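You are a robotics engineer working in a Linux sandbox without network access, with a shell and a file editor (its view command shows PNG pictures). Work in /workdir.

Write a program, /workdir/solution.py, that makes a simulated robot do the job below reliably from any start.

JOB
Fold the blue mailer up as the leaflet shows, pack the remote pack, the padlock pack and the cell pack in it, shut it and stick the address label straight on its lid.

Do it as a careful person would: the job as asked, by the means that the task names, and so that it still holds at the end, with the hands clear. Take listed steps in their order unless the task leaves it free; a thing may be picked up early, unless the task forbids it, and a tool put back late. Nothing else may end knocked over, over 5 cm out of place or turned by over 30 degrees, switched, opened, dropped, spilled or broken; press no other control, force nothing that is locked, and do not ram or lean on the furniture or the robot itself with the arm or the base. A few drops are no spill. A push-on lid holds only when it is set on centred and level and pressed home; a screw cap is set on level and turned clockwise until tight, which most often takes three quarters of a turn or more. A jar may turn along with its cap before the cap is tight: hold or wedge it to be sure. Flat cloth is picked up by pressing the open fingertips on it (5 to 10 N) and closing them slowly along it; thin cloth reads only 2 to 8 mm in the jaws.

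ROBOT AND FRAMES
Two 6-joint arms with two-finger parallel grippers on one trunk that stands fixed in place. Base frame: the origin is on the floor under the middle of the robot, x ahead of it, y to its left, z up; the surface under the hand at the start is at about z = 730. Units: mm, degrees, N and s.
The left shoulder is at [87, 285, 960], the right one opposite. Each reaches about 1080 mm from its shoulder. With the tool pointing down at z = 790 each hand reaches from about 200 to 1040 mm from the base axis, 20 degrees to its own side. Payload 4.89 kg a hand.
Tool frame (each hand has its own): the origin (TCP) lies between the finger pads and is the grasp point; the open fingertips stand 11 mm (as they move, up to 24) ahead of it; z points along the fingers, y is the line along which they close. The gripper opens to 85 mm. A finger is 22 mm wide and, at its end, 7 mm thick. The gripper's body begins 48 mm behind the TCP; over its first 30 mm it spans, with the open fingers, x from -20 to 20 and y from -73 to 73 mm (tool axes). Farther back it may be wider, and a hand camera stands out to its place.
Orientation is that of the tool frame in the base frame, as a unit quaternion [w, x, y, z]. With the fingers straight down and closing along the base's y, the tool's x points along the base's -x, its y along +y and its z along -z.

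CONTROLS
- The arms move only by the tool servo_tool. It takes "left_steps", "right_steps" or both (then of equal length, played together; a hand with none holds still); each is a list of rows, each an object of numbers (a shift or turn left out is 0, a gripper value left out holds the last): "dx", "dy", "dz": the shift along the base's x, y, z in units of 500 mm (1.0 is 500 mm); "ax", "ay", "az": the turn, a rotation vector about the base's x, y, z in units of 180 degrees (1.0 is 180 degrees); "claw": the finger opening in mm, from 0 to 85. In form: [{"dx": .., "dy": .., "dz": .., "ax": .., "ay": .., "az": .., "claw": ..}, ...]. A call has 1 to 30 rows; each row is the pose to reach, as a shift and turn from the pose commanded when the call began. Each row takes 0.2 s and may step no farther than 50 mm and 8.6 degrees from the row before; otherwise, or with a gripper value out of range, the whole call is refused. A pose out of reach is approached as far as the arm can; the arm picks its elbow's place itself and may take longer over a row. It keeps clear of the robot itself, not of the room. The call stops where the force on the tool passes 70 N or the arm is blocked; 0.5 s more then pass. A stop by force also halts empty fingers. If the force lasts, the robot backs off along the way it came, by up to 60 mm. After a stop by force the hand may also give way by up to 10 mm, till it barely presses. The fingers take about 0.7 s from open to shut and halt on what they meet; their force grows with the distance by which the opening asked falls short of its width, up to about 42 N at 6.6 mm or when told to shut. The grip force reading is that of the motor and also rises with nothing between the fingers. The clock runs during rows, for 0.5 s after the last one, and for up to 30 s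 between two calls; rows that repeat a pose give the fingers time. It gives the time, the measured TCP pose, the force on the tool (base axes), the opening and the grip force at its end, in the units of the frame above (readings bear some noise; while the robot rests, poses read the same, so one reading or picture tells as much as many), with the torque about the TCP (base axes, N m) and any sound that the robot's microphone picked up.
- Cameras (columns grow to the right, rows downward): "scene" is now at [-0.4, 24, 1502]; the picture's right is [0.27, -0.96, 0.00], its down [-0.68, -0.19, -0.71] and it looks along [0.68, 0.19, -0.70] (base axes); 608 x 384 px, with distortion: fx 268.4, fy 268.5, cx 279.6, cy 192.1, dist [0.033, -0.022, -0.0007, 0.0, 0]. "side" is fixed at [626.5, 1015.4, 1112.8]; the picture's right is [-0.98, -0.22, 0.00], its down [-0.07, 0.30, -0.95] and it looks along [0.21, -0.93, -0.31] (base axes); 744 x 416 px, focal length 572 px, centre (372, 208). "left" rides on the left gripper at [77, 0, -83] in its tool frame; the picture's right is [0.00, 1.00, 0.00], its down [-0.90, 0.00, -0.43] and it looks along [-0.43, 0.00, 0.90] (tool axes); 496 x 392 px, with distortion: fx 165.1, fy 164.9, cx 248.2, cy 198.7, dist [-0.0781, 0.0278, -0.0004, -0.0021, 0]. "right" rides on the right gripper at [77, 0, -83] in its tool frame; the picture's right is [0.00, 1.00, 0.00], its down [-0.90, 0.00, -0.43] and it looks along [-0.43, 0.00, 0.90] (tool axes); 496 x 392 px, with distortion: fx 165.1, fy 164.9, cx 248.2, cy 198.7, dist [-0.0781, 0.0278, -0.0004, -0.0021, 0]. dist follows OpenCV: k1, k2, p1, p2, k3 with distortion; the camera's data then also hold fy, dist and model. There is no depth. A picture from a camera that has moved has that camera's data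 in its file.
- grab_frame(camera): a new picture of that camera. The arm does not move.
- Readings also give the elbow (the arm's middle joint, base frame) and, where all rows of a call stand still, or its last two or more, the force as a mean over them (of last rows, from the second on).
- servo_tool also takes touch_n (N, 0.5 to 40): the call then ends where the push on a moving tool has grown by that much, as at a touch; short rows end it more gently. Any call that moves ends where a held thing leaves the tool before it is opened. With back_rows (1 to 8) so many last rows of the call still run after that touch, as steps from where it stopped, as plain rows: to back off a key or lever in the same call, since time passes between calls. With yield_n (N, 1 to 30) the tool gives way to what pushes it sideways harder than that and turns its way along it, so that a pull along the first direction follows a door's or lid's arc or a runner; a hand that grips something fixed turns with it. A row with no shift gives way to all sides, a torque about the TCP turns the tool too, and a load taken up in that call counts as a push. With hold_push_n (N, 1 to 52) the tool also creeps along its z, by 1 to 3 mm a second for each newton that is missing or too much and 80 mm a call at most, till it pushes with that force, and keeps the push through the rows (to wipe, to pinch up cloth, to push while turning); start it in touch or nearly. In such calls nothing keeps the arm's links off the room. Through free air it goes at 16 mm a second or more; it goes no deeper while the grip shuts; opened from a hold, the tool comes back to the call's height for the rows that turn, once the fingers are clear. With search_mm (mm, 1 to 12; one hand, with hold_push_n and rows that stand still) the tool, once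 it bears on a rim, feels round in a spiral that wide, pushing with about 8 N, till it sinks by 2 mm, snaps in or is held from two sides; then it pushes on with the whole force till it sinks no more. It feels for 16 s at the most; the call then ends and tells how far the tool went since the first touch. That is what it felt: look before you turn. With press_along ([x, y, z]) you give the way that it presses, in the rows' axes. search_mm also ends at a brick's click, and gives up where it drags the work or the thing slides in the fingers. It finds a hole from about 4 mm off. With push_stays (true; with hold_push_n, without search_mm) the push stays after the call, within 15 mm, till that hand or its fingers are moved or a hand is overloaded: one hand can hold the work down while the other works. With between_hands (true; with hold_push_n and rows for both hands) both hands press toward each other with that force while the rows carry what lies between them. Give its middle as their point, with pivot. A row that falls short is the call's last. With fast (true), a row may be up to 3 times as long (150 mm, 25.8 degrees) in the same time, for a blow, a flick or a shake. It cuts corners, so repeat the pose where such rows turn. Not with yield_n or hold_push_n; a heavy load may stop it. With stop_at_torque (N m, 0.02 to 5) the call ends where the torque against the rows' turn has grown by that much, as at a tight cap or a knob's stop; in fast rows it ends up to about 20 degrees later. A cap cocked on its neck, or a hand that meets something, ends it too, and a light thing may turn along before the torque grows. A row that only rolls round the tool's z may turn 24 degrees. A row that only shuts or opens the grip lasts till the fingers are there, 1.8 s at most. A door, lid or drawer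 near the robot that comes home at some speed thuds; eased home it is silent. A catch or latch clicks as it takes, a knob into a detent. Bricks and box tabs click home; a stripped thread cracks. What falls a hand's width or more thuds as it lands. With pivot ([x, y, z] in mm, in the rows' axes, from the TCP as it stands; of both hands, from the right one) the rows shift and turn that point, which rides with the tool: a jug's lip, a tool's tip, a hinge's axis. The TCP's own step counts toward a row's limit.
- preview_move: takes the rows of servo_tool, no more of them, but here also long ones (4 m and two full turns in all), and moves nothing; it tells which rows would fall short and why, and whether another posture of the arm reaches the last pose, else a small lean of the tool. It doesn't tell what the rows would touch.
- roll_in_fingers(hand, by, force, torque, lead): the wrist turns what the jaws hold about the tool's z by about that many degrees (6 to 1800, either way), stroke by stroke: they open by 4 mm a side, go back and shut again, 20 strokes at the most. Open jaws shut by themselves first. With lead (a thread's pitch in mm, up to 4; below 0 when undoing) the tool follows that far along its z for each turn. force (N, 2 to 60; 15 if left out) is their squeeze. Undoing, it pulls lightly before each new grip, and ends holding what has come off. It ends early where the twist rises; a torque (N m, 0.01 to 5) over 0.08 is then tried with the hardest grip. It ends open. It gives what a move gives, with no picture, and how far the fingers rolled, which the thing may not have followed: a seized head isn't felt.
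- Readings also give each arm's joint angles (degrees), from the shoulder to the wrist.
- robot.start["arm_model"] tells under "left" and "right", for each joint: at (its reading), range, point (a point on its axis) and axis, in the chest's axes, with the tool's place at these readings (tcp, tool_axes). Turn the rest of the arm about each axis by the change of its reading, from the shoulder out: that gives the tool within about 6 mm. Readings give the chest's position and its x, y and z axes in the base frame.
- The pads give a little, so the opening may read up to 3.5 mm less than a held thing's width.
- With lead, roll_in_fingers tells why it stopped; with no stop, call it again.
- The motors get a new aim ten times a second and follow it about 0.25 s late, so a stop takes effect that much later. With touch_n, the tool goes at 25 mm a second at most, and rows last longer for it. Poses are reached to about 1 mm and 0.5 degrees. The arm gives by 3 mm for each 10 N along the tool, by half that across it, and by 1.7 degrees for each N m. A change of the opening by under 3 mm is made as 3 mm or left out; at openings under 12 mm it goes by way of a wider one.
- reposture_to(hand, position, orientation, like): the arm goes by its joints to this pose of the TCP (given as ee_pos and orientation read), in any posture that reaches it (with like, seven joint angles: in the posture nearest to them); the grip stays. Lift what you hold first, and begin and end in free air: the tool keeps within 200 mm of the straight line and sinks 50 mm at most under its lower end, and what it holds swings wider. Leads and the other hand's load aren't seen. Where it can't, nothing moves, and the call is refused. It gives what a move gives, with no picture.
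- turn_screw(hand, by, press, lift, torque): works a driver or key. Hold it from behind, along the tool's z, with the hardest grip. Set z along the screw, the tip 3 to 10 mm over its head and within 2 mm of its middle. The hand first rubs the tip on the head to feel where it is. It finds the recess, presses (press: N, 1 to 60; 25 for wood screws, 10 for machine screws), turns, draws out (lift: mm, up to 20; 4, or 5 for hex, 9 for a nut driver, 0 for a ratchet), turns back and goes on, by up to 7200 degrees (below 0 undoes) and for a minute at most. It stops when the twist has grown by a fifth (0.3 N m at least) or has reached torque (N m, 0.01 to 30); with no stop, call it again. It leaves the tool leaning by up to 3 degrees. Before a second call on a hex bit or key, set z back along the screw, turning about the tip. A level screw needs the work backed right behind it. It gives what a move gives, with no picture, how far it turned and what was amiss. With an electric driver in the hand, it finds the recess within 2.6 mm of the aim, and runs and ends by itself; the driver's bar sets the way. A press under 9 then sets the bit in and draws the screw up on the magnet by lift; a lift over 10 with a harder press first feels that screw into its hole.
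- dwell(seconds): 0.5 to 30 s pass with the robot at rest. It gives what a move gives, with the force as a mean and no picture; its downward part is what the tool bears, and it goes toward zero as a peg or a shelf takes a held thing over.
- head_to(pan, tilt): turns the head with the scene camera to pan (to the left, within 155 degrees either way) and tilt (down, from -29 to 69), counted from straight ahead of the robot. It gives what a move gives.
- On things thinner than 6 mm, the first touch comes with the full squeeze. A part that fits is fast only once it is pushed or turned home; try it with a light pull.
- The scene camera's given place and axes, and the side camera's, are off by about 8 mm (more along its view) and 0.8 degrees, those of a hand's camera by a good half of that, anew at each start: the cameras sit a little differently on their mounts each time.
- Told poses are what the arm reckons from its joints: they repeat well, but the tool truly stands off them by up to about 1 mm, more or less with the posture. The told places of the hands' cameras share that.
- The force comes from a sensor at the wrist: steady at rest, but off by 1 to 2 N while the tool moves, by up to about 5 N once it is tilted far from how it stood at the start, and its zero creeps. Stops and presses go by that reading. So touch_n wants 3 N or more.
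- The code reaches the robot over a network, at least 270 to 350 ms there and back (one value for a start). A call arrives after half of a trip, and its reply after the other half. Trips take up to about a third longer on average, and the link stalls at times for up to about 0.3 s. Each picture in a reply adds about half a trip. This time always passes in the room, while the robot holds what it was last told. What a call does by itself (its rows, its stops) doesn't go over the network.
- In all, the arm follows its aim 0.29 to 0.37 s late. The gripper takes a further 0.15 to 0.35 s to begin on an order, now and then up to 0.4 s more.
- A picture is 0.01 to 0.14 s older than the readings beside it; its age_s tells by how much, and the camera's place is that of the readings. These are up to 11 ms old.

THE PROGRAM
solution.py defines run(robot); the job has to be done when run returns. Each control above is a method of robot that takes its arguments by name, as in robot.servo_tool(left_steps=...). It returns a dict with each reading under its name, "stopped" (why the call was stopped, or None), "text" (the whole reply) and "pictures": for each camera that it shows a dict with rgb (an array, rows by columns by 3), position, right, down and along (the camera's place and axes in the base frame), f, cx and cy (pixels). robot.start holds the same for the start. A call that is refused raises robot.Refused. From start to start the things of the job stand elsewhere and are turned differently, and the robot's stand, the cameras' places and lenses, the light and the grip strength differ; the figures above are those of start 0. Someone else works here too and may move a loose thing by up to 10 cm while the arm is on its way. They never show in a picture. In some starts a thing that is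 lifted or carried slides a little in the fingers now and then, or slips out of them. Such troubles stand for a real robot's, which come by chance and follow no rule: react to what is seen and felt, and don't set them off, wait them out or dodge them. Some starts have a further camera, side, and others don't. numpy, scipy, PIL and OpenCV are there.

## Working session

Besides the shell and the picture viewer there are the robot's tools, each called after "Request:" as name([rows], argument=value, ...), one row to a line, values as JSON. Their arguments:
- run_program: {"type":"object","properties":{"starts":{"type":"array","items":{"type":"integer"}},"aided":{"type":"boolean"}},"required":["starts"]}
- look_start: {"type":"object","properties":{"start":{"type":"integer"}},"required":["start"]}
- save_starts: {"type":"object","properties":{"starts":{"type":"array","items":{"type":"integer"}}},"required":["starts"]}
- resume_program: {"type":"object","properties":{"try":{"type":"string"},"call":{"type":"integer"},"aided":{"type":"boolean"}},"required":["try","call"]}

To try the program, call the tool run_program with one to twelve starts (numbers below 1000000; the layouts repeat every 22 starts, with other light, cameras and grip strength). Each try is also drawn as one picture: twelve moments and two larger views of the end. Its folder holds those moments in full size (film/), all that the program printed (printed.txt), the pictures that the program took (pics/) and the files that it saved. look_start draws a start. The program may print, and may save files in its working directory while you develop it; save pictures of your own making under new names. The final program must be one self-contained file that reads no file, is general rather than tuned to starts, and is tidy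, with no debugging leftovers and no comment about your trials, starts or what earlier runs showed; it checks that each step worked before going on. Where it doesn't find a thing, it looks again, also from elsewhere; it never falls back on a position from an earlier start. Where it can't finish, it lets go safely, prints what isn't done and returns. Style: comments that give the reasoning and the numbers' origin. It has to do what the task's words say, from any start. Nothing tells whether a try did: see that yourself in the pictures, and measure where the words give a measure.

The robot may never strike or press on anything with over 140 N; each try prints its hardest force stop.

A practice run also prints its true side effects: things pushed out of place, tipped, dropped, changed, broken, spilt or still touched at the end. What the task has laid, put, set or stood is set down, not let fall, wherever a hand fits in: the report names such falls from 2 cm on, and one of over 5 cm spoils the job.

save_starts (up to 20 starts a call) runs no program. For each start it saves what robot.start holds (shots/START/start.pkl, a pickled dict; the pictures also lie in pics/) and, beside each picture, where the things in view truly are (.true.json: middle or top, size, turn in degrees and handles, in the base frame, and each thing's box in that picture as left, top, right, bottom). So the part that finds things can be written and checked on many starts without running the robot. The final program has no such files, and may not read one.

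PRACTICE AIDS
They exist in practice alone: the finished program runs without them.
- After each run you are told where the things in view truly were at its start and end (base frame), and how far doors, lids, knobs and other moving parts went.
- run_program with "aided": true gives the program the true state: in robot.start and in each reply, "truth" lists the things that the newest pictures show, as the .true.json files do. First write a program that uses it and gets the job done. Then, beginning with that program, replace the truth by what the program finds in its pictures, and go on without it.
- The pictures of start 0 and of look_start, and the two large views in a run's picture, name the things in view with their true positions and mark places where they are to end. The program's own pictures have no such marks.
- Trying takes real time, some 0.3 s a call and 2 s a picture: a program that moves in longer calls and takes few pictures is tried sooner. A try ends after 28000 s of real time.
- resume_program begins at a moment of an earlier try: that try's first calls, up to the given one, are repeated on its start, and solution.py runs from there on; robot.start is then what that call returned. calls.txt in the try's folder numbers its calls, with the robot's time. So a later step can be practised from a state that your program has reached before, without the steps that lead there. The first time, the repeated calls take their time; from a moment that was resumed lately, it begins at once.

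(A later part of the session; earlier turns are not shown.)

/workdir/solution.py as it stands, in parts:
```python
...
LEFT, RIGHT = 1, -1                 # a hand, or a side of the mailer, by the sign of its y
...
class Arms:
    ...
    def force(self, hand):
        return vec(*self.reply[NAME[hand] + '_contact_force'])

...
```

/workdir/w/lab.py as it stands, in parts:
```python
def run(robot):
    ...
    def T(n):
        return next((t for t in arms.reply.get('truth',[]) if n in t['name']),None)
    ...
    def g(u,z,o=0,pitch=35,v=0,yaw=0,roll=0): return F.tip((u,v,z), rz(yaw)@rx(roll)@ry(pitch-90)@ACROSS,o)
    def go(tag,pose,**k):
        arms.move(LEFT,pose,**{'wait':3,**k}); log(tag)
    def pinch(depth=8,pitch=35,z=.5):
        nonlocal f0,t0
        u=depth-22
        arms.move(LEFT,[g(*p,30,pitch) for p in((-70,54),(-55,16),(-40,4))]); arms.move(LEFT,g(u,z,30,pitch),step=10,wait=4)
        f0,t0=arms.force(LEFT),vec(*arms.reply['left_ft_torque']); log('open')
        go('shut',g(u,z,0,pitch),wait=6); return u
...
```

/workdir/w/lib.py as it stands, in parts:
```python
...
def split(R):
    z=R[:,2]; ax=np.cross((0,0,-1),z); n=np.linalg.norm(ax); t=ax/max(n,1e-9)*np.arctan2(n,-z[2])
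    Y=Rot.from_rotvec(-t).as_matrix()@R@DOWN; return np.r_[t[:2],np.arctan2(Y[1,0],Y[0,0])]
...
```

Request:
run_program(starts=[29,28], aided=true)

```text
start 29: the program crashed; ended at 12 s after 7 calls; force stops 0; side effects: none; picture: runs/041_start29/film.png
truly, at the start (base frame, mm): blue mailer middle [721.0, 291.0, 731.0], turned -92.0 degrees; remote pack middle [668.0, -15.0, 739.0], turned -164.0 degrees; blue mailer inside top [725.0, 291.0, 733.0], turned -92.0 degrees; padlock pack middle [784.0, -17.0, 738.0], turned 52.0 degrees; cell pack middle [911.0, 76.0, 738.0], turned -170.0 degrees; address label middle [931.0, 506.0, 806.0], turned -110.0 degrees; green lead middle [727.0, -120.0, 734.0]; blue mailer left front ear middle [643.0, 407.0, 731.0], turned to -0.0 degrees (shut 90.0, open 0.0); blue mailer right inner wall middle [713.0, 97.0, 731.0], turned to -0.0 degrees (shut 90.0, open 0.0); blue mailer front wall middle [638.0, 294.0, 731.0], turned to 0.0 degrees (shut 90.0, open 0.0); black lead middle [727.0, -225.0, 734.0]; blue mailer right wall top middle [714.0, 131.0, 731.0], turned to -0.0 degrees (shut 90.0, open 0.0); blue mailer right front ear middle [635.0, 182.0, 731.0], turned to -0.0 degrees (shut 90.0, open 0.0); green plug middle [828.0, -94.0, 737.0], turned -90.0 degrees; blue mailer left outer wall middle [725.0, 416.0, 731.0], turned to -0.0 degrees (shut 90.0, open 0.0); blue mailer right outer wall middle [716.0, 166.0, 731.0], turned to -0.0 degrees (shut 90.0, open 0.0)
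truly, at the end (base frame, mm): blue mailer middle [721.0, 291.0, 731.0], turned -92.0 degrees; remote pack middle [668.0, -15.0, 739.0], turned -164.0 degrees; blue mailer inside top [725.0, 291.0, 733.0], turned -92.0 degrees; padlock pack middle [784.0, -17.0, 738.0], turned 52.0 degrees; cell pack middle [911.0, 76.0, 738.0], turned -170.0 degrees; address label middle [931.0, 506.0, 806.0], turned -110.0 degrees; label feeder middle [988.0, 486.0, 767.0], turned -110.0 degrees; blue mailer left inner wall middle [728.0, 484.0, 731.0], turned to -0.0 degrees (shut 90.0, open 0.0); blue mailer left back ear middle [806.0, 400.0, 731.0], turned to 0.0 degrees (shut 90.0, open 0.0); blue mailer left lid wing middle [889.0, 389.0, 731.0], turned to 0.0 degrees (shut 90.0, open 0.0); blue mailer left wall top middle [727.0, 451.0, 731.0], turned to -0.0 degrees (shut 90.0, open 0.0); blue mailer left outer wall middle [725.0, 416.0, 731.0], turned to -0.0 degrees (shut 90.0, open 0.0); blue mailer left front ear middle [643.0, 407.0, 731.0], turned to -0.0 degrees (shut 90.0, open 0.0); blue mailer lid middle [885.0, 284.0, 731.0], turned to -0.0 degrees (shut 90.0, open 0.0); blue mailer back wall middle [804.0, 288.0, 731.0], turned to -0.0 degrees (shut 90.0, open 0.0); blue mailer tuck flap middle [963.0, 281.0, 731.0], turned to -0.0 degrees (shut 90.0, open 0.0)
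truly, parts that move: blue mailer left front ear turns from 90 (shut) to 0 (open) degrees: -0 at the start, -0 to -0 on the way, -0 at the end; blue mailer right inner wall turns from 90 (shut) to 0 (open) degrees: -0 at the start, -0 to -0 on the way, -0 at the end; blue mailer front wall turns from 90 (shut) to 0 (open) degrees: 0 at the start, 0 to 0 on the way, 0 at the end; blue mailer right wall top turns from 90 (shut) to 0 (open) degrees: -0 at the start, -0 to -0 on the way, -0 at the end; blue mailer right front ear turns from 90 (shut) to 0 (open) degrees: -0 at the start, -0 to -0 on the way, -0 at the end; blue mailer left outer wall turns from 90 (shut) to 0 (open) degrees: -0 at the start, -0 to -0 on the way, -0 at the end; blue mailer right outer wall turns from 90 (shut) to 0 (open) degrees: -0 at the start, -0 to -0 on the way, -0 at the end; blue mailer left wall top turns from 90 (shut) to 0 (open) degrees: -0 at the start, -0 to -0 on the way, -0 at the end
Traceback (most recent call last):
  File "solution.py", line 1824, in run
    EXP(pinch,go,g,T,arms,log)
    ~~~^^^^^^^^^^^^^^^^^^^^^^^
  File "solution.py", line 1827, in EXP
    u=pinch(13,P)
  File "solution.py", line 1821, in pinch
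    arms.move(LEFT,[g(*p,30,pitch) for p in((-70,54),(-55,16),(-40,4))]); arms.move(LEFT,g(u,z,30,pitch),step=10,wait=4)
    ~~~~~~~~~^^^^^^^^^^^^^^^^^^^^^^^^^^^^^^^^^^^^^^^^^^^^^^^^^^^^^^^^^^^
  File "solution.py", line 650, in move
    raise Trouble(stopped)
<run_path>.Trouble: stopped in row 16 (left hand): the arm was blocked (forearm on something outside); the commanded pose is now the measured one

start 28: the program crashed; ended at 13 s after 7 calls; force stops 0; side effects: none; picture: runs/041_start28/film.png
truly, at the start (base frame, mm): blue mailer middle [719.0, 258.0, 731.0], turned -72.0 degrees; remote pack middle [674.0, -10.0, 739.0], turned 82.0 degrees; blue mailer inside top [722.0, 259.0, 733.0], turned -72.0 degrees; padlock pack middle [832.0, -5.0, 738.0], turned 17.0 degrees; cell pack middle [907.0, 72.0, 738.0], turned -165.0 degrees; address label middle [929.0, 530.0, 806.0], turned -122.0 degrees; blue mailer left front ear middle [606.0, 340.0, 731.0], turned to -0.0 degrees (shut 90.0, open 0.0); blue mailer left wall top middle [670.0, 410.0, 731.0], turned to -0.0 degrees (shut 90.0, open 0.0); blue mailer left inner wall middle [659.0, 443.0, 731.0], turned to -0.0 degrees (shut 90.0, open 0.0); blue mailer left outer wall middle [680.0, 377.0, 731.0], turned to -0.0 degrees (shut 90.0, open 0.0); blue mailer front wall middle [640.0, 233.0, 731.0], turned to 0.0 degrees (shut 90.0, open 0.0); blue mailer left back ear middle [762.0, 390.0, 731.0], turned to 0.0 degrees (shut 90.0, open 0.0); green lead middle [727.0, -120.0, 734.0]; black lead middle [727.0, -225.0, 734.0]; blue mailer back wall middle [798.0, 284.0, 731.0], turned to -0.0 degrees (shut 90.0, open 0.0); blue mailer right front ear middle [675.0, 126.0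, 731.0], turned to -0.0 degrees (shut 90.0, open 0.0)
truly, at the end (base frame, mm): blue mailer middle [719.0, 258.0, 731.0], turned -72.0 degrees; remote pack middle [674.0, -10.0, 739.0], turned 82.0 degrees; blue mailer inside top [722.0, 259.0, 733.0], turned -72.0 degrees; padlock pack middle [832.0, -5.0, 738.0], turned 17.0 degrees; cell pack middle [907.0, 72.0, 738.0], turned -165.0 degrees; address label middle [929.0, 530.0, 806.0], turned -122.0 degrees; label feeder middle [981.0, 498.0, 767.0], turned -122.0 degrees; blue mailer left lid wing middle [843.0, 408.0, 731.0], turned to 0.0 degrees (shut 90.0, open 0.0); blue mailer left back ear middle [762.0, 390.0, 731.0], turned to 0.0 degrees (shut 90.0, open 0.0); blue mailer left inner wall middle [659.0, 443.0, 731.0], turned to -0.0 degrees (shut 90.0, open 0.0); blue mailer left wall top middle [670.0, 410.0, 731.0], turned to -0.0 degrees (shut 90.0, open 0.0); blue mailer tuck flap middle [949.0, 332.0, 731.0], turned to -0.0 degrees (shut 90.0, open 0.0); blue mailer lid middle [875.0, 308.0, 731.0], turned to -0.0 degrees (shut 90.0, open 0.0); blue mailer left outer wall middle [680.0, 377.0, 731.0], turned to -0.0 degrees (shut 90.0, open 0.0); blue mailer back wall middle [798.0, 284.0, 731.0], turned to -0.0 degrees (shut 90.0, open 0.0); blue mailer left front ear middle [606.0, 340.0, 731.0], turned to -0.0 degrees (shut 90.0, open 0.0)
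truly, parts that move: blue mailer left front ear turns from 90 (shut) to 0 (open) degrees: -0 at the start, -0 to -0 on the way, -0 at the end; blue mailer left wall top turns from 90 (shut) to 0 (open) degrees: -0 at the start, -0 to -0 on the way, -0 at the end; blue mailer left inner wall turns from 90 (shut) to 0 (open) degrees: -0 at the start, -0 to -0 on the way, -0 at the end; blue mailer left outer wall turns from 90 (shut) to 0 (open) degrees: -0 at the start, -0 to -0 on the way, -0 at the end; blue mailer front wall turns from 90 (shut) to 0 (open) degrees: 0 at the start, 0 to 0 on the way, 0 at the end; blue mailer left back ear turns from 90 (shut) to 0 (open) degrees: 0 at the start, 0 to 0 on the way, 0 at the end; blue mailer back wall turns from 90 (shut) to 0 (open) degrees: -0 at the start, -0 to -0 on the way, -0 at the end; blue mailer right front ear turns from 90 (shut) to 0 (open) degrees: -0 at the start, -0 to -0 on the way, -0 at the end
Traceback (most recent call last):
  File "solution.py", line 1824, in run
    EXP(pinch,go,g,T,arms,log)
    ~~~^^^^^^^^^^^^^^^^^^^^^^^
  File "solution.py", line 1827, in EXP
    u=pinch(13,P)
  File "solution.py", line 1821, in pinch
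    arms.move(LEFT,[g(*p,30,pitch) for p in((-70,54),(-55,16),(-40,4))]); arms.move(LEFT,g(u,z,30,pitch),step=10,wait=4)
    ~~~~~~~~~^^^^^^^^^^^^^^^^^^^^^^^^^^^^^^^^^^^^^^^^^^^^^^^^^^^^^^^^^^^
  File "solution.py", line 650, in move
    raise Trouble(stopped)
<run_path>.Trouble: stopped in row 16 (left hand): the arm was blocked; the commanded pose is now the measured one
```

```bash
cd /workdir; for s in 29 28; do tail -n +3 runs/041_start$s/log.txt; done
```

```text
(no output)
```

```bash
cd /workdir; cat > w/xl.py <<'E'
def EXP(pinch,go,g,T,arms,log):
    c=T('address label')['centre']
    if abs(c[1]-506)<2:
        u=pinch(10)
        for z in (-2,-4,-6,-8,-10,-12,-14):
            go(f'z{z}',g(u,z))
            if T('address label')['tilt']>20 or abs(arms.force(LEFT)[2])>28: break
        for z in (0,4,8,14): go(f'z{z}',g(u,z))
    elif abs(c[1]-530)<2:
        P=24
        u=pinch(14,P)
        for d in (2,4,6,8,10,12):
            go(f'd{d}',g(u-d,1,0,P))
        for z in (4,8,12,16,20,25,30,35,40,45,50):
            go(f'z{z}',g(u-d,z,0,P))
            if abs(arms.force(LEFT)[2])<2 and z>8: break
    else:
        u=pinch(9)
        for z in (8,16,20,24,28,32,36,40,44,48,52,56):
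            go(f'z{z}',g(u,z))
            if T('address label')['tilt']>30: break
E
cat p/[1-7]*.py w/lab.py w/xl.py > solution.py
```

```text
(no output)
```

Request:
run_program(starts=[29,28,33], aided=true)

```text
start 29: the program ran to its end; ended at 37 s after 20 calls; force stops 0; side effects: order label is still touched; picture: runs/042_start29/film.png
truly, at the start (base frame, mm): blue mailer middle [721.0, 291.0, 731.0], turned -92.0 degrees; remote pack middle [668.0, -15.0, 739.0], turned -164.0 degrees; blue mailer inside top [725.0, 291.0, 733.0], turned -92.0 degrees; padlock pack middle [784.0, -17.0, 738.0], turned 52.0 degrees; cell pack middle [911.0, 76.0, 738.0], turned -170.0 degrees; address label middle [931.0, 506.0, 806.0], turned -110.0 degrees; green lead middle [727.0, -120.0, 734.0]; blue mailer left front ear middle [643.0, 407.0, 731.0], turned to -0.0 degrees (shut 90.0, open 0.0); blue mailer right inner wall middle [713.0, 97.0, 731.0], turned to -0.0 degrees (shut 90.0, open 0.0); blue mailer front wall middle [638.0, 294.0, 731.0], turned to 0.0 degrees (shut 90.0, open 0.0); black lead middle [727.0, -225.0, 734.0]; blue mailer right wall top middle [714.0, 131.0, 731.0], turned to -0.0 degrees (shut 90.0, open 0.0); blue mailer right front ear middle [635.0, 182.0, 731.0], turned to -0.0 degrees (shut 90.0, open 0.0); green plug middle [828.0, -94.0, 737.0], turned -90.0 degrees; blue mailer left outer wall middle [725.0, 416.0, 731.0], turned to -0.0 degrees (shut 90.0, open 0.0); blue mailer right outer wall middle [716.0, 166.0, 731.0], turned to -0.0 degrees (shut 90.0, open 0.0)
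truly, at the end (base frame, mm): blue mailer middle [721.0, 291.0, 731.0], turned -92.0 degrees; remote pack middle [668.0, -15.0, 739.0], turned -164.0 degrees; blue mailer inside top [725.0, 291.0, 733.0], turned -92.0 degrees; padlock pack middle [784.0, -17.0, 738.0], turned 52.0 degrees; cell pack middle [911.0, 76.0, 738.0], turned -170.0 degrees; address label middle [936.0, 503.0, 816.0], turned -109.0 degrees; label feeder middle [990.0, 484.0, 773.0], turned -109.0 degrees; blue mailer left lid wing middle [889.0, 389.0, 731.0], turned to 0.0 degrees (shut 90.0, open 0.0); blue mailer left back ear middle [806.0, 400.0, 731.0], turned to 0.0 degrees (shut 90.0, open 0.0); blue mailer left inner wall middle [728.0, 484.0, 731.0], turned to -0.0 degrees (shut 90.0, open 0.0); blue mailer left wall top middle [727.0, 451.0, 731.0], turned to -0.0 degrees (shut 90.0, open 0.0); blue mailer left outer wall middle [725.0, 416.0, 731.0], turned to -0.0 degrees (shut 90.0, open 0.0); blue mailer lid middle [885.0, 284.0, 731.0], turned to -0.0 degrees (shut 90.0, open 0.0); blue mailer tuck flap middle [963.0, 281.0, 731.0], turned to -0.0 degrees (shut 90.0, open 0.0); blue mailer back wall middle [804.0, 288.0, 731.0], turned to -0.0 degrees (shut 90.0, open 0.0); blue mailer left front ear middle [643.0, 407.0, 731.0], turned to -0.0 degrees (shut 90.0, open 0.0)
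truly, parts that move: blue mailer left front ear turns from 90 (shut) to 0 (open) degrees: -0 at the start, -0 to -0 on the way, -0 at the end; blue mailer right inner wall turns from 90 (shut) to 0 (open) degrees: -0 at the start, -0 to -0 on the way, -0 at the end; blue mailer front wall turns from 90 (shut) to 0 (open) degrees: 0 at the start, 0 to 0 on the way, 0 at the end; blue mailer right wall top turns from 90 (shut) to 0 (open) degrees: -0 at the start, -0 to -0 on the way, -0 at the end; blue mailer right front ear turns from 90 (shut) to 0 (open) degrees: -0 at the start, -0 to -0 on the way, -0 at the end; blue mailer left outer wall turns from 90 (shut) to 0 (open) degrees: -0 at the start, -0 to -0 on the way, -0 at the end; blue mailer right outer wall turns from 90 (shut) to 0 (open) degrees: -0 at the start, -0 to -0 on the way, -0 at the end; blue mailer left wall top turns from 90 (shut) to 0 (open) degrees: -0 at the start, -0 to -0 on the way, -0 at the end

start 28: the program ran to its end; ended at 49 s after 26 calls; force stops 0; side effects: order label is still touched; picture: runs/042_start28/film.png
truly, at the start (base frame, mm): blue mailer middle [719.0, 258.0, 731.0], turned -72.0 degrees; remote pack middle [674.0, -10.0, 739.0], turned 82.0 degrees; blue mailer inside top [722.0, 259.0, 733.0], turned -72.0 degrees; padlock pack middle [832.0, -5.0, 738.0], turned 17.0 degrees; cell pack middle [907.0, 72.0, 738.0], turned -165.0 degrees; address label middle [929.0, 530.0, 806.0], turned -122.0 degrees; blue mailer left front ear middle [606.0, 340.0, 731.0], turned to -0.0 degrees (shut 90.0, open 0.0); blue mailer left wall top middle [670.0, 410.0, 731.0], turned to -0.0 degrees (shut 90.0, open 0.0); blue mailer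 left inner wall middle [659.0, 443.0, 731.0], turned to -0.0 degrees (shut 90.0, open 0.0); blue mailer left outer wall middle [680.0, 377.0, 731.0], turned to -0.0 degrees (shut 90.0, open 0.0); blue mailer front wall middle [640.0, 233.0, 731.0], turned to 0.0 degrees (shut 90.0, open 0.0); blue mailer left back ear middle [762.0, 390.0, 731.0], turned to 0.0 degrees (shut 90.0, open 0.0); green lead middle [727.0, -120.0, 734.0]; black lead middle [727.0, -225.0, 734.0]; blue mailer back wall middle [798.0, 284.0, 731.0], turned to -0.0 degrees (shut 90.0, open 0.0); blue mailer right front ear middle [675.0, 126.0, 731.0], turned to -0.0 degrees (shut 90.0, open 0.0)
truly, at the end (base frame, mm): blue mailer middle [719.0, 258.0, 731.0], turned -72.0 degrees; remote pack middle [674.0, -10.0, 739.0], turned 82.0 degrees; blue mailer inside top [722.0, 259.0, 733.0], turned -72.0 degrees; padlock pack middle [832.0, -5.0, 738.0], turned 17.0 degrees; cell pack middle [907.0, 72.0, 738.0], turned -165.0 degrees; address label middle [922.0, 535.0, 847.0], turned -122.0 degrees; label feeder middle [957.0, 513.0, 788.0], turned -122.0 degrees; blue mailer left lid wing middle [843.0, 408.0, 731.0], turned to 0.0 degrees (shut 90.0, open 0.0); blue mailer left back ear middle [762.0, 390.0, 731.0], turned to 0.0 degrees (shut 90.0, open 0.0); blue mailer tuck flap middle [949.0, 332.0, 731.0], turned to -0.0 degrees (shut 90.0, open 0.0); blue mailer lid middle [875.0, 308.0, 731.0], turned to -0.0 degrees (shut 90.0, open 0.0); blue mailer left inner wall middle [659.0, 443.0, 731.0], turned to -0.0 degrees (shut 90.0, open 0.0); blue mailer left wall top middle [670.0, 410.0, 731.0], turned to -0.0 degrees (shut 90.0, open 0.0); blue mailer left outer wall middle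 [680.0, 377.0, 731.0], turned to -0.0 degrees (shut 90.0, open 0.0); blue mailer back wall middle [798.0, 284.0, 731.0], turned to -0.0 degrees (shut 90.0, open 0.0); blue mailer right lid wing middle [907.0, 208.0, 731.0], turned to 0.0 degrees (shut 90.0, open 0.0)
truly, parts that move: blue mailer left front ear turns from 90 (shut) to 0 (open) degrees: -0 at the start, -0 to -0 on the way, -0 at the end; blue mailer left wall top turns from 90 (shut) to 0 (open) degrees: -0 at the start, -0 to -0 on the way, -0 at the end; blue mailer left inner wall turns from 90 (shut) to 0 (open) degrees: -0 at the start, -0 to -0 on the way, -0 at the end; blue mailer left outer wall turns from 90 (shut) to 0 (open) degrees: -0 at the start, -0 to -0 on the way, -0 at the end; blue mailer front wall turns from 90 (shut) to 0 (open) degrees: 0 at the start, 0 to 0 on the way, 0 at the end; blue mailer left back ear turns from 90 (shut) to 0 (open) degrees: 0 at the start, 0 to 0 on the way, 0 at the end; blue mailer back wall turns from 90 (shut) to 0 (open) degrees: -0 at the start, -0 to -0 on the way, -0 at the end; blue mailer right front ear turns from 90 (shut) to 0 (open) degrees: -0 at the start, -0 to -0 on the way, -0 at the end

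start 33: the program ran to its end; ended at 38 s after 21 calls; force stops 0; side effects: order label is still touched; picture: runs/042_start33/film.png
truly, at the start (base frame, mm): blue mailer middle [698.0, 237.0, 731.0], turned -77.0 degrees; remote pack middle [667.0, -30.0, 739.0], turned -154.0 degrees; blue mailer inside top [702.0, 238.0, 733.0], turned -77.0 degrees; padlock pack middle [791.0, -17.0, 738.0], turned 23.0 degrees; cell pack middle [919.0, 64.0, 738.0], turned 59.0 degrees; address label middle [901.0, 533.0, 806.0], turned -105.0 degrees; blue mailer left inner wall middle [656.0, 426.0, 731.0], turned to -0.0 degrees (shut 90.0, open 0.0); blue mailer left wall top middle [664.0, 393.0, 731.0], turned to -0.0 degrees (shut 90.0, open 0.0); blue mailer left outer wall middle [671.0, 359.0, 731.0], turned to -0.0 degrees (shut 90.0, open 0.0); blue mailer left front ear middle [594.0, 329.0, 731.0], turned to -0.0 degrees (shut 90.0, open 0.0); blue mailer left back ear middle [753.0, 365.0, 731.0], turned to 0.0 degrees (shut 90.0, open 0.0); green lead middle [727.0, -120.0, 734.0]; black lead middle [727.0, -225.0, 734.0]; blue mailer left lid wing middle [836.0, 375.0, 731.0], turned to 0.0 degrees (shut 90.0, open 0.0); blue mailer right front ear middle [643.0, 110.0, 731.0], turned to -0.0 degrees (shut 90.0, open 0.0); blue mailer right inner wall middle [740.0, 48.0, 731.0], turned to -0.0 degrees (shut 90.0, open 0.0)
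truly, at the end (base frame, mm): blue mailer middle [698.0, 237.0, 731.0], turned -77.0 degrees; remote pack middle [667.0, -30.0, 739.0], turned -154.0 degrees; blue mailer inside top [702.0, 238.0, 733.0], turned -77.0 degrees; padlock pack middle [791.0, -17.0, 738.0], turned 23.0 degrees; cell pack middle [919.0, 64.0, 738.0], turned 59.0 degrees; address label middle [904.0, 533.0, 852.0], turned -104.0 degrees; label feeder middle [940.0, 524.0, 790.0], turned -104.0 degrees; blue mailer left lid wing middle [836.0, 375.0, 731.0], turned to 0.0 degrees (shut 90.0, open 0.0); blue mailer left back ear middle [753.0, 365.0, 731.0], turned to 0.0 degrees (shut 90.0, open 0.0); blue mailer left inner wall middle [656.0, 426.0, 731.0], turned to -0.0 degrees (shut 90.0, open 0.0); blue mailer left wall top middle [664.0, 393.0, 731.0], turned to -0.0 degrees (shut 90.0, open 0.0); blue mailer tuck flap middle [935.0, 290.0, 731.0], turned to -0.0 degrees (shut 90.0, open 0.0); blue mailer lid middle [859.0, 273.0, 731.0], turned to -0.0 degrees (shut 90.0, open 0.0); blue mailer left outer wall middle [671.0, 359.0, 731.0], turned to -0.0 degrees (shut 90.0, open 0.0); blue mailer back wall middle [780.0, 255.0, 731.0], turned to -0.0 degrees (shut 90.0, open 0.0); green lead middle [727.0, -120.0, 734.0]
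truly, parts that move: blue mailer left inner wall turns from 90 (shut) to 0 (open) degrees: -0 at the start, -0 to -0 on the way, -0 at the end; blue mailer left wall top turns from 90 (shut) to 0 (open) degrees: -0 at the start, -0 to -0 on the way, -0 at the end; blue mailer left outer wall turns from 90 (shut) to 0 (open) degrees: -0 at the start, -0 to -0 on the way, -0 at the end; blue mailer left front ear turns from 90 (shut) to 0 (open) degrees: -0 at the start, -0 to -0 on the way, -0 at the end; blue mailer left back ear turns from 90 (shut) to 0 (open) degrees: 0 at the start, 0 to 0 on the way, 0 at the end; blue mailer left lid wing turns from 90 (shut) to 0 (open) degrees: 0 at the start, 0 to 0 on the way, 0 at the end; blue mailer right front ear turns from 90 (shut) to 0 (open) degrees: -0 at the start, -0 to -0 on the way, -0 at the end; blue mailer right inner wall turns from 90 (shut) to 0 (open) degrees: -0 at the start, -0 to -0 on the way, -0 at the end
```

```bash
cd /workdir; for s in 29 28 33; do tail -n +3 runs/042_start$s/log.txt; echo; done
```

```text
open tip[-12.6 -0. -0. ] w30.4 F[0. 0. 0.] M[0. 0. 0.] lab[0. 0. 0.] y0 t0 feed[60. 1. -39.] y0 t0
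shut tip[-13.3 0. -2.3] w5.2 F[-4.4 -0.7 -0.6] M[0.12 -0.09 0.1 ] lab[0. 0. 0.] y0 t0 feed[60. 1. -38.] y0 t0
z-2 tip[-14.1 0.4 -3.4] w5.2 F[-7.3 -0.7 -0.2] M[0.09 -0.12 -0.04] lab[0. 0. 0.] y0 t0 feed[60. 1. -39.] y0 t0
z-4 tip[-14.2 0.5 -3.4] w5.2 F[-6.2 -1.2 0.5] M[0.03 -0.21 0.03] lab[0. 0. 0.] y0 t0 feed[60. 1. -39.] y0 t0
z-6 tip[-14.2 0.6 -3.3] w4.8 F[-5.6 -0.7 4. ] M[0.02 -0.21 0. ] lab[0. 0. 0.] y0 t0 feed[60. 1. -39.] y0 t0
z-8 tip[-14.3 0.6 -3.3] w4.8 F[-7.2 0.4 7.5] M[-0.06 -0.31 0.07] lab[0. 0. 0.] y0 t0 feed[60. 1. -39.] y0 t0
z-10 tip[-14.4 0.8 -3.4] w4.8 F[-7.2 0.9 11.1] M[-0.04 -0.35 0.03] lab[0. 0. 0.] y0 t0 feed[60. 1. -39.] y0 t0
z-12 tip[-14.4 0.7 -3.4] w4.8 F[-7.2 -0.1 14. ] M[-0.05 -0.43 -0.03] lab[0. 0. 0.] y0 t0 feed[60. 1. -39.] y0 t0
z-14 tip[-14.4 0.6 -3.3] w4.8 F[-8.1 -0.8 18.2] M[-0.07 -0.47 0.09] lab[0. 0. 0.] y0 t0 feed[60. 1. -39.] y0 t0
z0 tip[-14.2 0.8 -2.6] w4.8 F[-5.5 1.7 -0.3] M[0.05 -0.11 -0.01] lab[0. 0. 0.] y0 t0 feed[60. 1. -38.] y0 t0
z4 tip[-11.9 0.8 0.8] w4.4 F[-1.4 2.4 -7.4] M[0.02 -0.09 0.06] lab[2. -0. 3.] y0 t2 feed[62. 0. -37.] y0 t2
z8 tip[-10.9 0.1 4.3] w4.0 F[3.3 0.8 -11.1] M[0.05 -0.19 0.09] lab[4. -1. 6.] y1 t3 feed[63. 0. -35.] y1 t3
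z14 tip[-9.8 -1.1 9.3] w3.6 F[5.1 -0.3 -10.3] M[-0.07 0.09 -0.02] lab[6. -1. 10.] y1 t5 feed[63. -0. -33.] y1 t5

open tip[-8.2 0.4 0.6] w30.1 F[0. 0. 0.] M[0. 0. 0.] lab[0. 0. 0.] y0 t0 feed[61. 0. -39.] y0 t0
shut tip[-7.4 0.2 -0.7] w4.7 F[1.5 -0.9 -0.8] M[0.02 -0.15 0.05] lab[1. 1. 2.] y0 t1 feed[62. 1. -37.] y0 t1
d2 tip[-8.4 0.1 -1.5] w4.7 F[6.1 0.4 -3.8] M[0. -0.17 0.04] lab[1. 1. 1.] y0 t1 feed[61. 0. -38.] y0 t1
d4 tip[-9.6 0.2 -2. ] w4.7 F[6. -0.6 -4. ] M[-0. -0.2 0.06] lab[-1. 1. 1.] y0 t1 feed[61. 1. -38.] y0 t0
d6 tip[-11.7 -0.5 -1.9] w4.7 F[5.6 0.1 -3.4] M[-0.01 -0.15 0.05] lab[-2. -0. 1.] y1 t1 feed[58. 1. -38.] y1 t1
d8 tip[-13.4 -0.1 -1.9] w4.7 F[5.8 -0.5 -2.9] M[-0.02 -0.07 -0.03] lab[-4. 0. 1.] y0 t1 feed[57. 1. -38.] y0 t1
d10 tip[-16.2 0.1 -1.2] w4.3 F[5. 0.1 -2.5] M[-0.02 -0.05 -0.08] lab[-6. 1. 1.] y0 t1 feed[54. 1. -38.] y0 t1
d12 tip[-18.8 0.1 -1.1] w4.3 F[3.5 -0.9 -2.1] M[-0.01 -0.11 -0.08] lab[-9. 1. 1.] y0 t1 feed[52. 0. -38.] y0 t1
z4 tip[-18.2 0.1 1.5] w4.3 F[4.9 0.3 -9.7] M[-0.02 -0.17 -0.15] lab[-9. 1. 4.] y0 t2 feed[52. 0. -37.] y0 t2
z8 tip[-18.5 0.4 4.8] w4.0 F[4. 0.5 -9. ] M[-0.04 -0.12 -0.15] lab[-9. 1. 7.] y0 t3 feed[50. 1. -35.] y0 t3
z12 tip[-18.6 0.6 9.7] w3.7 F[3.1 -0.6 -9.2] M[-0.04 -0.17 -0.14] lab[-9. 1. 11.] y0 t6 feed[49. 1. -33.] y0 t6
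z16 tip[-18.4 0.6 13.3] w3.1 F[4.8 0.3 -10.2] M[-0.03 -0.11 -0.15] lab[-8. 1. 14.] y0 t7 feed[47. 1. -31.] y0 t7
z20 tip[-18.5 0.5 17.2] w2.8 F[4.3 -0.4 -10. ] M[0.02 -0.11 0. ] lab[-8. 1. 17.] y0 t9 feed[47. 1. -30.] y0 t9
z25 tip[-19.4 0.5 22.1] w2.5 F[4.4 0.1 -10.9] M[0.02 -0.18 -0.08] lab[-9. 1. 21.] y0 t11 feed[43. 1. -28.] y0 t11
z30 tip[-18.6 0.6 27.2] w1.9 F[4.3 0.6 -10.5] M[-0.04 -0.11 -0.17] lab[-9. 1. 26.] y0 t14 feed[42. 0. -26.] y0 t14
z35 tip[-18.7 0.4 32.3] w1.6 F[4.2 0. -10.5] M[0.01 -0.05 -0.09] lab[-9. 1. 30.] y0 t16 feed[39. 1. -23.] y0 t16
z40 tip[-18.6 0.5 36.5] w1.2 F[3.5 -0.7 -10.6] M[0.01 -0.1 0.01] lab[-9. 1. 34.] y0 t18 feed[37. 1. -22.] y0 t18
z45 tip[-18.4 0.5 41. ] w0.9 F[4.8 -0.1 -12. ] M[0.03 -0.06 -0.01] lab[-9. 1. 38.] y0 t21 feed[35. 1. -20.] y0 t21
z50 tip[-18.1 0.6 45.5] w0.3 F[4. 0.5 -13.8] M[-0.02 -0. -0.12] lab[-9. 1. 41.] y0 t23 feed[33. 0. -18.] y0 t23

open tip[-13.2 -0.4 0.6] w30.4 F[0. 0. 0.] M[0. 0. 0.] lab[0. 0. 0.] y0 t0 feed[61. 1. -39.] y0 t0
shut tip[-14.5 -0.5 -2.2] w4.1 F[-3.3 -1. -0.3] M[-0.02 -0.15 -0.03] lab[1. 0. 0.] y0 t0 feed[61. -0. -38.] y0 t0
z8 tip[-11.3 -0.7 3.8] w3.6 F[6. -1.1 -10.7] M[0.04 -0.12 0.09] lab[4. 0. 5.] y0 t3 feed[63. 0. -36.] y0 t3
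z16 tip[-10.8 -0.4 11.4] w3.2 F[4.7 -0.5 -11. ] M[0.07 -0.16 0.12] lab[5. 0. 12.] y0 t6 feed[61. 1. -32.] y0 t6
z20 tip[-11.5 -0.6 15.6] w2.8 F[3.6 -0.5 -10.9] M[0.01 -0.19 0. ] lab[4. 0. 15.] y0 t8 feed[59. 0. -31.] y0 t8
z24 tip[-10.7 -0.4 20.3] w2.4 F[4.8 -0.4 -10.8] M[-0.05 -0.05 -0.1 ] lab[5. 0. 19.] y0 t10 feed[58. 0. -29.] y0 t10
z28 tip[-11.8 -0.8 24.5] w2.4 F[4.3 -1.5 -10.5] M[0.07 -0.02 0.16] lab[4. 0. 23.] y0 t12 feed[56. 0. -27.] y0 t12
z32 tip[-11.5 -0.2 28.4] w2.0 F[4.1 -0.6 -10.3] M[-0.04 0.01 -0.07] lab[4. 0. 26.] y0 t14 feed[54. -0. -26.] y0 t14
z36 tip[-11.8 -0.2 33. ] w2.0 F[3.9 -0.3 -10.8] M[-0.01 -0.03 0. ] lab[4. 0. 30.] y0 t16 feed[52. 0. -24.] y0 t16
z40 tip[-11.6 -0.1 36.9] w1.5 F[3.8 -0.4 -11. ] M[-0.07 -0.04 0.01] lab[4. 0. 33.] y0 t18 feed[49. 1. -22.] y0 t18
z44 tip[-11.5 0. 40.6] w1.5 F[4.4 -0.4 -11.1] M[-0.09 0.04 -0.04] lab[4. 0. 36.] y0 t20 feed[49. 1. -21.] y0 t20
z48 tip[-12. 0.3 43.9] w1.3 F[4.9 -1.1 -11.9] M[-0.04 0.06 0.03] lab[3. 1. 39.] y1 t22 feed[46. 1. -19.] y1 t22
z52 tip[-11.6 0.2 48.6] w1.3 F[4.7 -1.3 -12. ] M[-0.01 0.05 0.15] lab[3. 1. 43.] y1 t25 feed[43. 1. -17.] y1 t25
z56 tip[-11.3 0.3 52.6] w1.3 F[3.6 -0.6 -11.8] M[-0.03 0. 0.13] lab[3. 1. 46.] y1 t27 feed[40. 1. -16.] y1 t27
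```

```bash
cd /workdir; ls runs/038_start33/film; ls runs/029*/; cat runs/029*/log.txt 2>/dev/null | head -40 | cut -c1-200; python - <<'E'
import cv2,glob,numpy as np
rows=[]
for s in (33,23,38):
    f=sorted(glob.glob(f'/workdir/runs/038_start{s}/film/*'))
    print([ (x.split('/')[-1],cv2.imread(x).shape) for x in (f[0],f[-3],f[-2],f[-1])])
E
```

```text
00_0s.png
01_37s.png
02_60s.png
03_99s.png
04_146s.png
05_189s.png
06_273s.png
07_341s.png
08_471s.png
09_655s.png
10_727s.png
11_849s.png
runs/029_start13/:
calls.txt
film
film.png
log.txt
pics
printed.txt
solution.py
text.txt

runs/029_start19/:
calls.txt
film
film.png
log.txt
pics
printed.txt
solution.py
text.txt

runs/029_start8/:
calls.txt
film
film.png
log.txt
pics
printed.txt
solution.py
text.txt

runs/029_start9/:
calls.txt
film
film.png
log.txt
pics
printed.txt
solution.py
text.txt
#1 look L(-60,0,169)F(0,0,0)w85 R(-356,-516,330)F(0,0,0)w85 M(-112,-218,1)y9 
   start label [ 0.  0. 76.] size [89.0, 44.0, 0.0] yaw 6.0 tilt 0 z [805.0, 806.0]
#3 pre L(-40,0,80)F(1,-2,1)w30 R(-356,-516,330)F(0,0,0)w85 M(-112,-218,1)y9 
#4 in L(-10,1,77)F(1,-3,2)w30 R(-356,-516,330)F(0,0,0)w85 M(-112,-218,1)y9 
#6 pinch L(-11,1,75)F(-4,-2,2)w5 R(-356,-516,330)F(0,0,0)w85 M(-112,-218,1)y9 
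   pinched label [ 1.  -0.1 78. ] size [89.0, 44.0, 0.0] yaw 6.0 tilt 1 z [808.0, 809.0]
#8 peel L(-10,0,130)F(1,-3,2)w0 R(-356,-516,330)F(0,0,0)w85 M(-112,-218,1)y9 
   peeled label [  0.   0. 123.] size [89.0, 44.0, 0.0] yaw 6.0 tilt 35 z [840.0, 866.0]
#10 over L(-4,1,43)F(1,-2,2)w0 R(10,-50,46)F(0,0,1)w85 M(0,0,-2)y9 
   over label [ 6.1  0.  36. ] size [89.0, 44.0, 0.0] yaw 9.0 tilt 35 z [756.0, 782.0]
#12 touch L(-4,1,19)F(0,-2,4)w0 R(10,-50,46)F(1,1,0)w85 M(1,0,-2)y9 
   touch label [ 6.1  0.  12. ] size [89.0, 44.0, 0.0] yaw 9.0 tilt 34 z [733.0, 758.0]
#14 lay L(-8,1,12)F(0,-2,10)w2 R(10,-50,46)F(0,0,0)w85 M(1,0,-2)y9 
   lay label [ 4.  -0.6  8. ] size [89.0, 44.0, 0.0] yaw 9.0 tilt 22 z [733.0, 750.0]
#16 open L(-4,1,14)F(1,-2,2)w14 R(10,-50,46)F(0,0,0)w85 M(1,0,-1)y9 
   open label [5.1 0.2 7. ] size [89.0, 44.0, 0.0] yaw 9.0 tilt 18 z [733.0, 747.0]
#18 out8 L(-12,1,14)F(1,-2,2)w14 R(10,-50,46)F(1,1,0)w85 M(1,0,-1)y9 
   out label [-2.1 -0.7  7. ] size [89.0, 44.0, 0.0] yaw 9.0 tilt 18 z [733.0, 747.0]
#20 out16 L(-21,0,14)F(1,-2,2)w14 R(10,-50,46)F(0,0,0)w85 M(1,0,-1)y9 
   out label [-11.2  -0.3   7. ] size [89.0, 44.0, 0.0] yaw 9.0 tilt 18 z [733.0, 747.0]
#22 out40 L(-45,1,14)F(2,-2,2)w14 R(10,-50,46)F(1,1,0)w85 M(1,0,-1)y9 
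   out label [-35.5  -0.5   7. ] size [89.0, 44.0, 0.0] yaw 9.0 tilt 18 z [733.0, 747.0]
#24 up L(-61,0,91)F(0,1,1)w85 R(10,-50,46)F(0,1,0)w85 M(1,0,-1)y9 
   end label [-32.9 -35.3  87. ] size [89.0, 44.0, 0.0] yaw -52.0 tilt 105 z [787.0, 853.0]
#1 look L(-60,0,170)F(0,0,-1)w85 R(-435,-416,298)F(1,0,0)w85 M(-187,-209,1)y3 
   start label [ 0.  0. 76.] size [89.0, 44.0, 0.0] yaw 16.0 tilt 0 z [805.0, 806.0]
#3 pre L(-41,30,80)F(-1,1,-3)w30 R(-435,-416,298)F(0,0,0)w85 M(-187,-209,1)y3 
#4 in L(-11,30,76)F(-1,0,-3)w30 R(-435,-416,298)F(0,0,0)w85 M(-187,-209,1)y3 
#6 pinch L(-10,30,82)F(-2,0,6)w3 R(-436,-416,298)F(0,-1,0)w85 M(-187,-209,1)y3 
   pinched label [ 6.2  3.4 92. ] size [89.0, 44.0, 0.0] yaw 24.0 tilt 28 z [805.0, 840.0]
#8 peel L(-10,30,130)F(-1,0,-3)w0 R(-435,-416,298)F(0,0,0)w85 M(-187,-209,1)y3 
   peeled label [ -1.6   1.5 121. ] size [89.0, 44.0, 0.0] yaw 13.0 tilt 36 z [834.0, 867.0]
#10 over L(-4,31,44)F(-2,0,-2)w0 R(10,-50,46)F(-1,-1,0)w85 M(0,0,-2)y3 
   over label [ 4.   0.8 34. ] size [89.0, 44.0, 0.0] yaw 0.0 tilt 36 z [750.0, 784.0]
#12 touch L(-5,31,19)F(-1,0,-2)w0 R(10,-50,45)F(0,-1,1)w85 M(0,0,-2)y3 
   touch label [ 6.   0.7 13. ] size [89.0, 44.0, 0.0] yaw 5.0 tilt 35 z [733.0, 759.0]
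#14 lay L(-8,30,13)F(-1,0,8)w2 R(10,-50,46)F(-1,-1,1)w85 M(0,0,-2)y3 
   lay label [ 4.   0.8 10. ] size [89.0, 44.0, 0.0] yaw 5.0 tilt 25 z [733.0, 752.0]
#17 press L(-9,31,11)F(-2,1,1)w2 R(18,-24,7)F(-2,-2,26)w0 M(0,0,-2)y3 
   press label [4.  0.8 8. ] size [89.0, 44.0, 0.0] yaw 4.0 tilt 21 z [733.0, 750.0]
[('00_0s.png', (400, 640, 3)), ('09_655s.png', (400, 640, 3)), ('10_727s.png', (400, 640, 3)), ('11_849s.png', (400, 640, 3))]
[('00_0s.png', (400, 640, 3)), ('09_646s.png', (400, 640, 3)), ('10_756s.png', (400, 640, 3)), ('11_859s.png', (400, 640, 3))]
[('00_0s.png', (400, 640, 3)), ('09_699s.png', (400, 640, 3)), ('10_824s.png', (400, 640, 3)), ('11_953s.png', (400, 640, 3))]
```

```bash
cd /workdir; for s in 13 19 8 9; do echo "-- $s"; head -8 runs/029_start$s/log.txt | sed -E 's/ R\(.*//; s/size \[[^]]*\]//' | cut -c1-200; done; tail -45 runs/029_start8/solution.py | head -34 | cut -c1-220; python - <<'E'
import cv2,glob,numpy as np
rows=[]
for s in (33,23,38):
    f=sorted(glob.glob(f'/workdir/runs/038_start{s}/film/*'))
    rows.append(np.hstack([cv2.imread(f[0]),cv2.imread(f[-1])]))
cv2.imwrite('/workdir/w/m.jpg',np.vstack(rows))
E
```

```text
-- 13
#1 look L(-60,0,169)F(0,0,0)w85
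   start label [ 0.  0. 76.]  yaw 6.0 tilt 0 z [805.0, 806.0]
#3 pre L(-40,0,80)F(1,-2,1)w30
#4 in L(-10,1,77)F(1,-3,2)w30
#6 pinch L(-11,1,75)F(-4,-2,2)w5
   pinched label [ 1.  -0.1 78. ]  yaw 6.0 tilt 1 z [808.0, 809.0]
#8 peel L(-10,0,130)F(1,-3,2)w0
   peeled label [  0.   0. 123.]  yaw 6.0 tilt 35 z [840.0, 866.0]
-- 19
#1 look L(-60,0,170)F(0,0,-1)w85
   start label [ 0.  0. 76.]  yaw 16.0 tilt 0 z [805.0, 806.0]
#3 pre L(-41,30,80)F(-1,1,-3)w30
#4 in L(-11,30,76)F(-1,0,-3)w30
#6 pinch L(-10,30,82)F(-2,0,6)w3
   pinched label [ 6.2  3.4 92. ]  yaw 24.0 tilt 28 z [805.0, 840.0]
#8 peel L(-10,30,130)F(-1,0,-3)w0
   peeled label [ -1.6   1.5 121. ]  yaw 13.0 tilt 36 z [834.0, 867.0]
-- 8
#1 look L(-61,0,170)F(-1,0,1)w85
   start label [ 0.  0. 76.]  yaw -4.0 tilt 0 z [805.0, 806.0]
#3 pre L(-40,0,80)F(-2,-1,0)w30
#4 in L(-15,0,76)F(-2,0,0)w30
#6 pinch L(-16,1,74)F(-5,0,0)w3
   pinched label [ 0.  0. 76.]  yaw -4.0 tilt 0 z [806.0, 806.0]
#8 peel L(-15,0,130)F(-1,-1,0)w0
   peeled label [ -2.   -0.1 120. ]  yaw -4.0 tilt 35 z [837.0, 863.0]
-- 9
#1 look L(-60,0,170)F(0,0,-1)w85
   start label [ 0.  0. 76.]  yaw 1.0 tilt 0 z [805.0, 806.0]
#3 pre L(-40,0,80)F(0,0,-2)w30
#4 in L(-11,0,77)F(0,0,-3)w30
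#6 pinch L(-11,0,75)F(-4,0,-3)w6
   pinched label [ 1. -0. 78.]  yaw 1.0 tilt 1 z [807.0, 808.0]
#8 peel L(-10,0,130)F(0,0,-3)w0
   peeled label [ -1.   0. 122.]  yaw 1.0 tilt 35 z [839.0, 866.0]
import sys; sys.path.insert(0,'/workdir/w')
from ch3 import *
def run(robot):
    b=G(robot)
    try:
        L=b.thing('address label'); M=b.thing('blue mailer')
        var={873:0,854:1,851:2,858:3}[int(L['centre'][0])]
        def lab(tag):
            t=b.thing('address label')
            if t: open('log.txt','a').write(f"   {tag} label {b.F.T@(np.array(t['centre'])-b.O)} size {t['size']} yaw {t['yaw']+90} tilt {t['tilt']} z {t['foot_top_z']}\n")
        b.O=A(*L['centre'][:2],730); b.F=rz(L['yaw']+90)
        pit=35; dep=(12,12,7,12)[var]; v0=(0,0,0,30)[var]
        P=lambda u,z,w,p=pit,v=v0:b.T((u,v,z),ry(p-90)@rz(-90)@DOWN,w)
        b.go('look',left=b.T((-60,0,170),ry(-20)@DOWN,85)); b.pic('left'); lab('start')
        b.go('pre',left=[P(-70,130,30),P(-55,92,30),P(-40,80,30)]); b.go('in',left=P(-22+dep,76.5,30),step=10,wait=1); b.pic('left')
        b.go('pinch',left=P(-22+dep,76.5,0),wait=4); b.pic('left'); lab('pinched')
        b.go('peel',left=[P(-22+dep,84,0),P(-22+dep+2,100,0),P(-22+dep,130,0)],step=6,wait=1); b.pic('left'); lab('peeled')
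        b.O=A(*M['centre'][:2],733); b.F=rz(M['yaw']+90)
        free=44-dep
        b.go('over',left=[P(-10,150,0),P(22-free*cosd(pit),free*sind(pit)+25,0)],right=[b.T((0,-150,150),DOWN,85),b.T((10,-50,45),rx(25)@rz(90)@DOWN,85)]); b.pic('right'); lab('over')
        b.go('touch',left=P(22-free*cosd(pit),free*sind(pit),0),step=5,wait=1); b.pic('right'); lab('touch')
        b.go('lay',left=[P(22-free*cosd(pit)-2,13,0),P(22-free*cosd(pit)-4,8,0)],step=3,wait=1); b.pic('right'); lab('lay')
        R=rx(25)@ry(10)@rz(90)@DOWN; Q=lambda u,v,z:b.T((u,v,z),R,0,(-11,0,0))
        if var!=1:
            b.go('',right=[Q(16,-70,50),Q(16,-15,25),Q(16,-15,6)]); b.go('press',right=Q(16,-15,-3),step=4,wait=2); b.pic('right'); lab('press')
        u0=22-free*cosd(pit)-4
        b.go('open',left=b.T((u0,v0,8),ry(pit-90)@rz(-90)@DOWN,14,(0,-7,0)),wait=4); b.pic('right'); lab('open')
        for d in (8,16,40):
            b.go(f'out{d}',left=b.T((u0-d,v0,8),ry(pit-90)@rz(-90)@DOWN,14,(0,-7,0)),step=4,wait=1); b.pic('right'); lab('out')
        b.go('up',left=b.T((-60,0,90),ry(-20)@DOWN,85),right=b.T((10,-50,45),rx(25)@rz(90)@DOWN,85)); b.pic('right'); b.pic('left'); lab('end')
    except Stop: pass
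```

View /workdir/w/m.jpg

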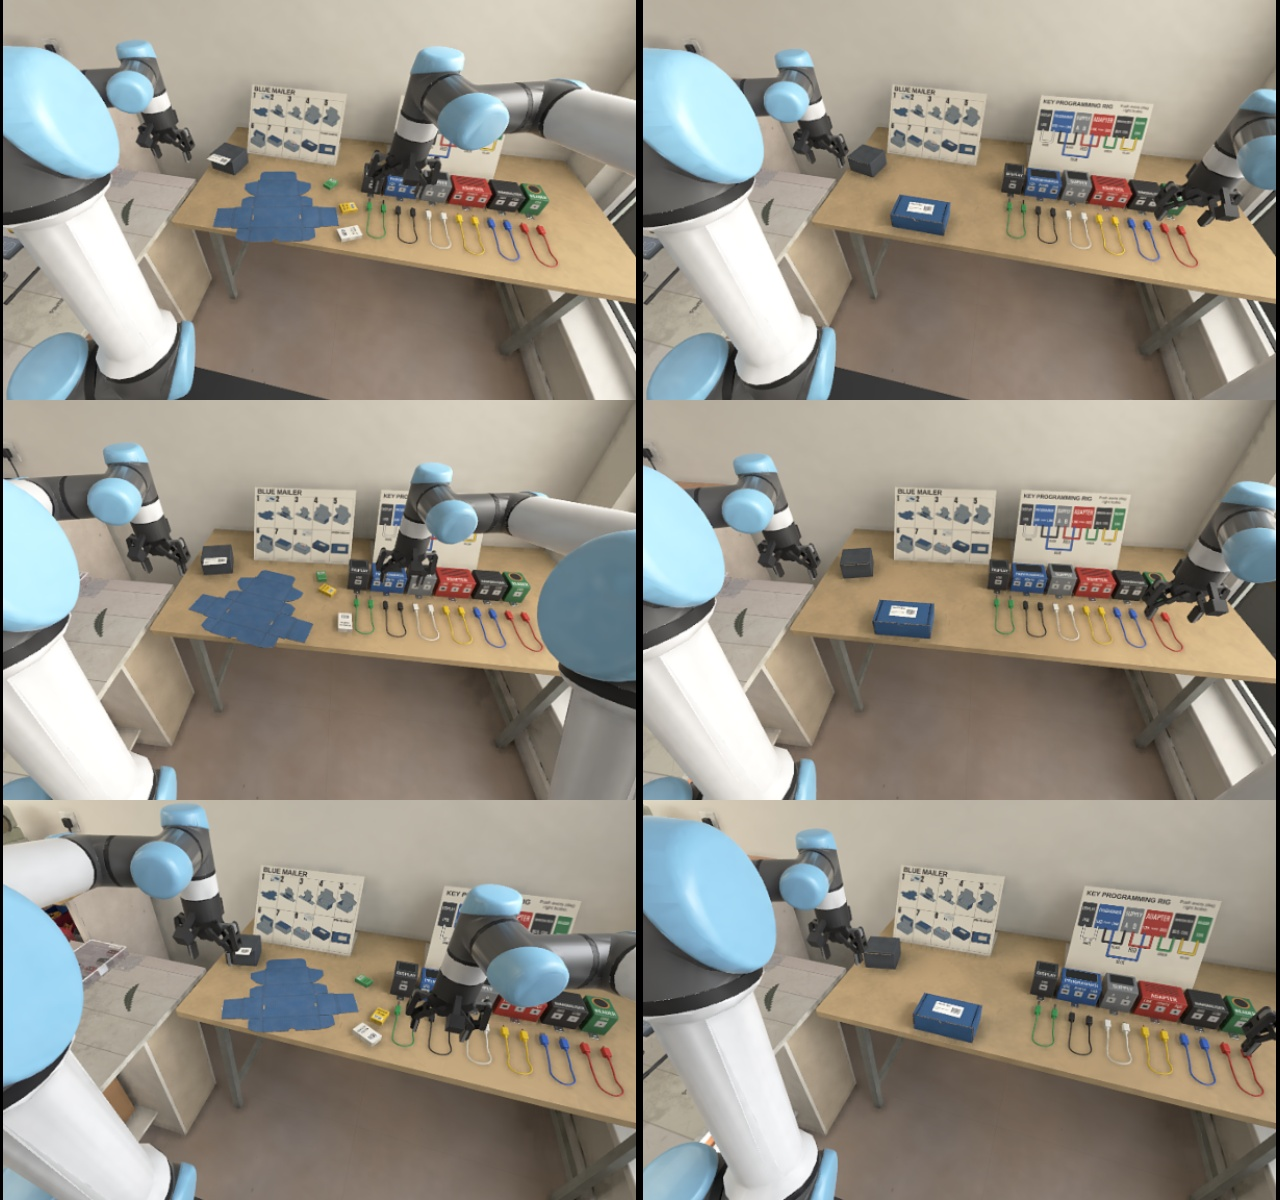

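```bash
cd /workdir; sed -i 's/def pinch(depth=8,pitch=35,z=.5):/def pinch(depth=8,pitch=35,z=.5,v=0):/; s/\[g(\*p,30,pitch) for p/[g(*p,30,pitch,v) for p/; s/g(u,z,30,pitch),step=10/g(u,z,30,pitch,v),step=10/; s/go(.shut.,g(u,z,0,pitch),wait=6)/go("shut",g(u,z,0,pitch,v),wait=6)/' w/lab.py
cat > w/xl.py <<'E'
def EXP(pinch,go,g,T,arms,log):
    c=T('address label')['centre']
    def free(): return abs(T('address label')['tilt']-T('feeder')['tilt'])>8
    if abs(c[1]-506)<2:
        u=pinch(11)
        for r in (3,6,9,12,16,20,10,0,-5,-10,-15,-20):
            go(f'roll{r}',g(u,1,roll=r))
            if free(): break
    elif abs(c[1]-530)<2:
        u=pinch(11,v=28)
        for z in (2,4,6,8,12,16,20,25,30):
            if free(): break
            go(f'z{z}',g(u,z,v=28))
    else:
        u=pinch(11)
        for r in (3,6,10,15,5,-5,-10,0):
            go(f'yaw{r}',g(u,1,yaw=r))
            if free(): break
        else:
            go('fast',g(u,25),step=45)
E
cat p/[1-7]*.py w/lab.py w/xl.py > solution.py
```

```text
(no output)
```

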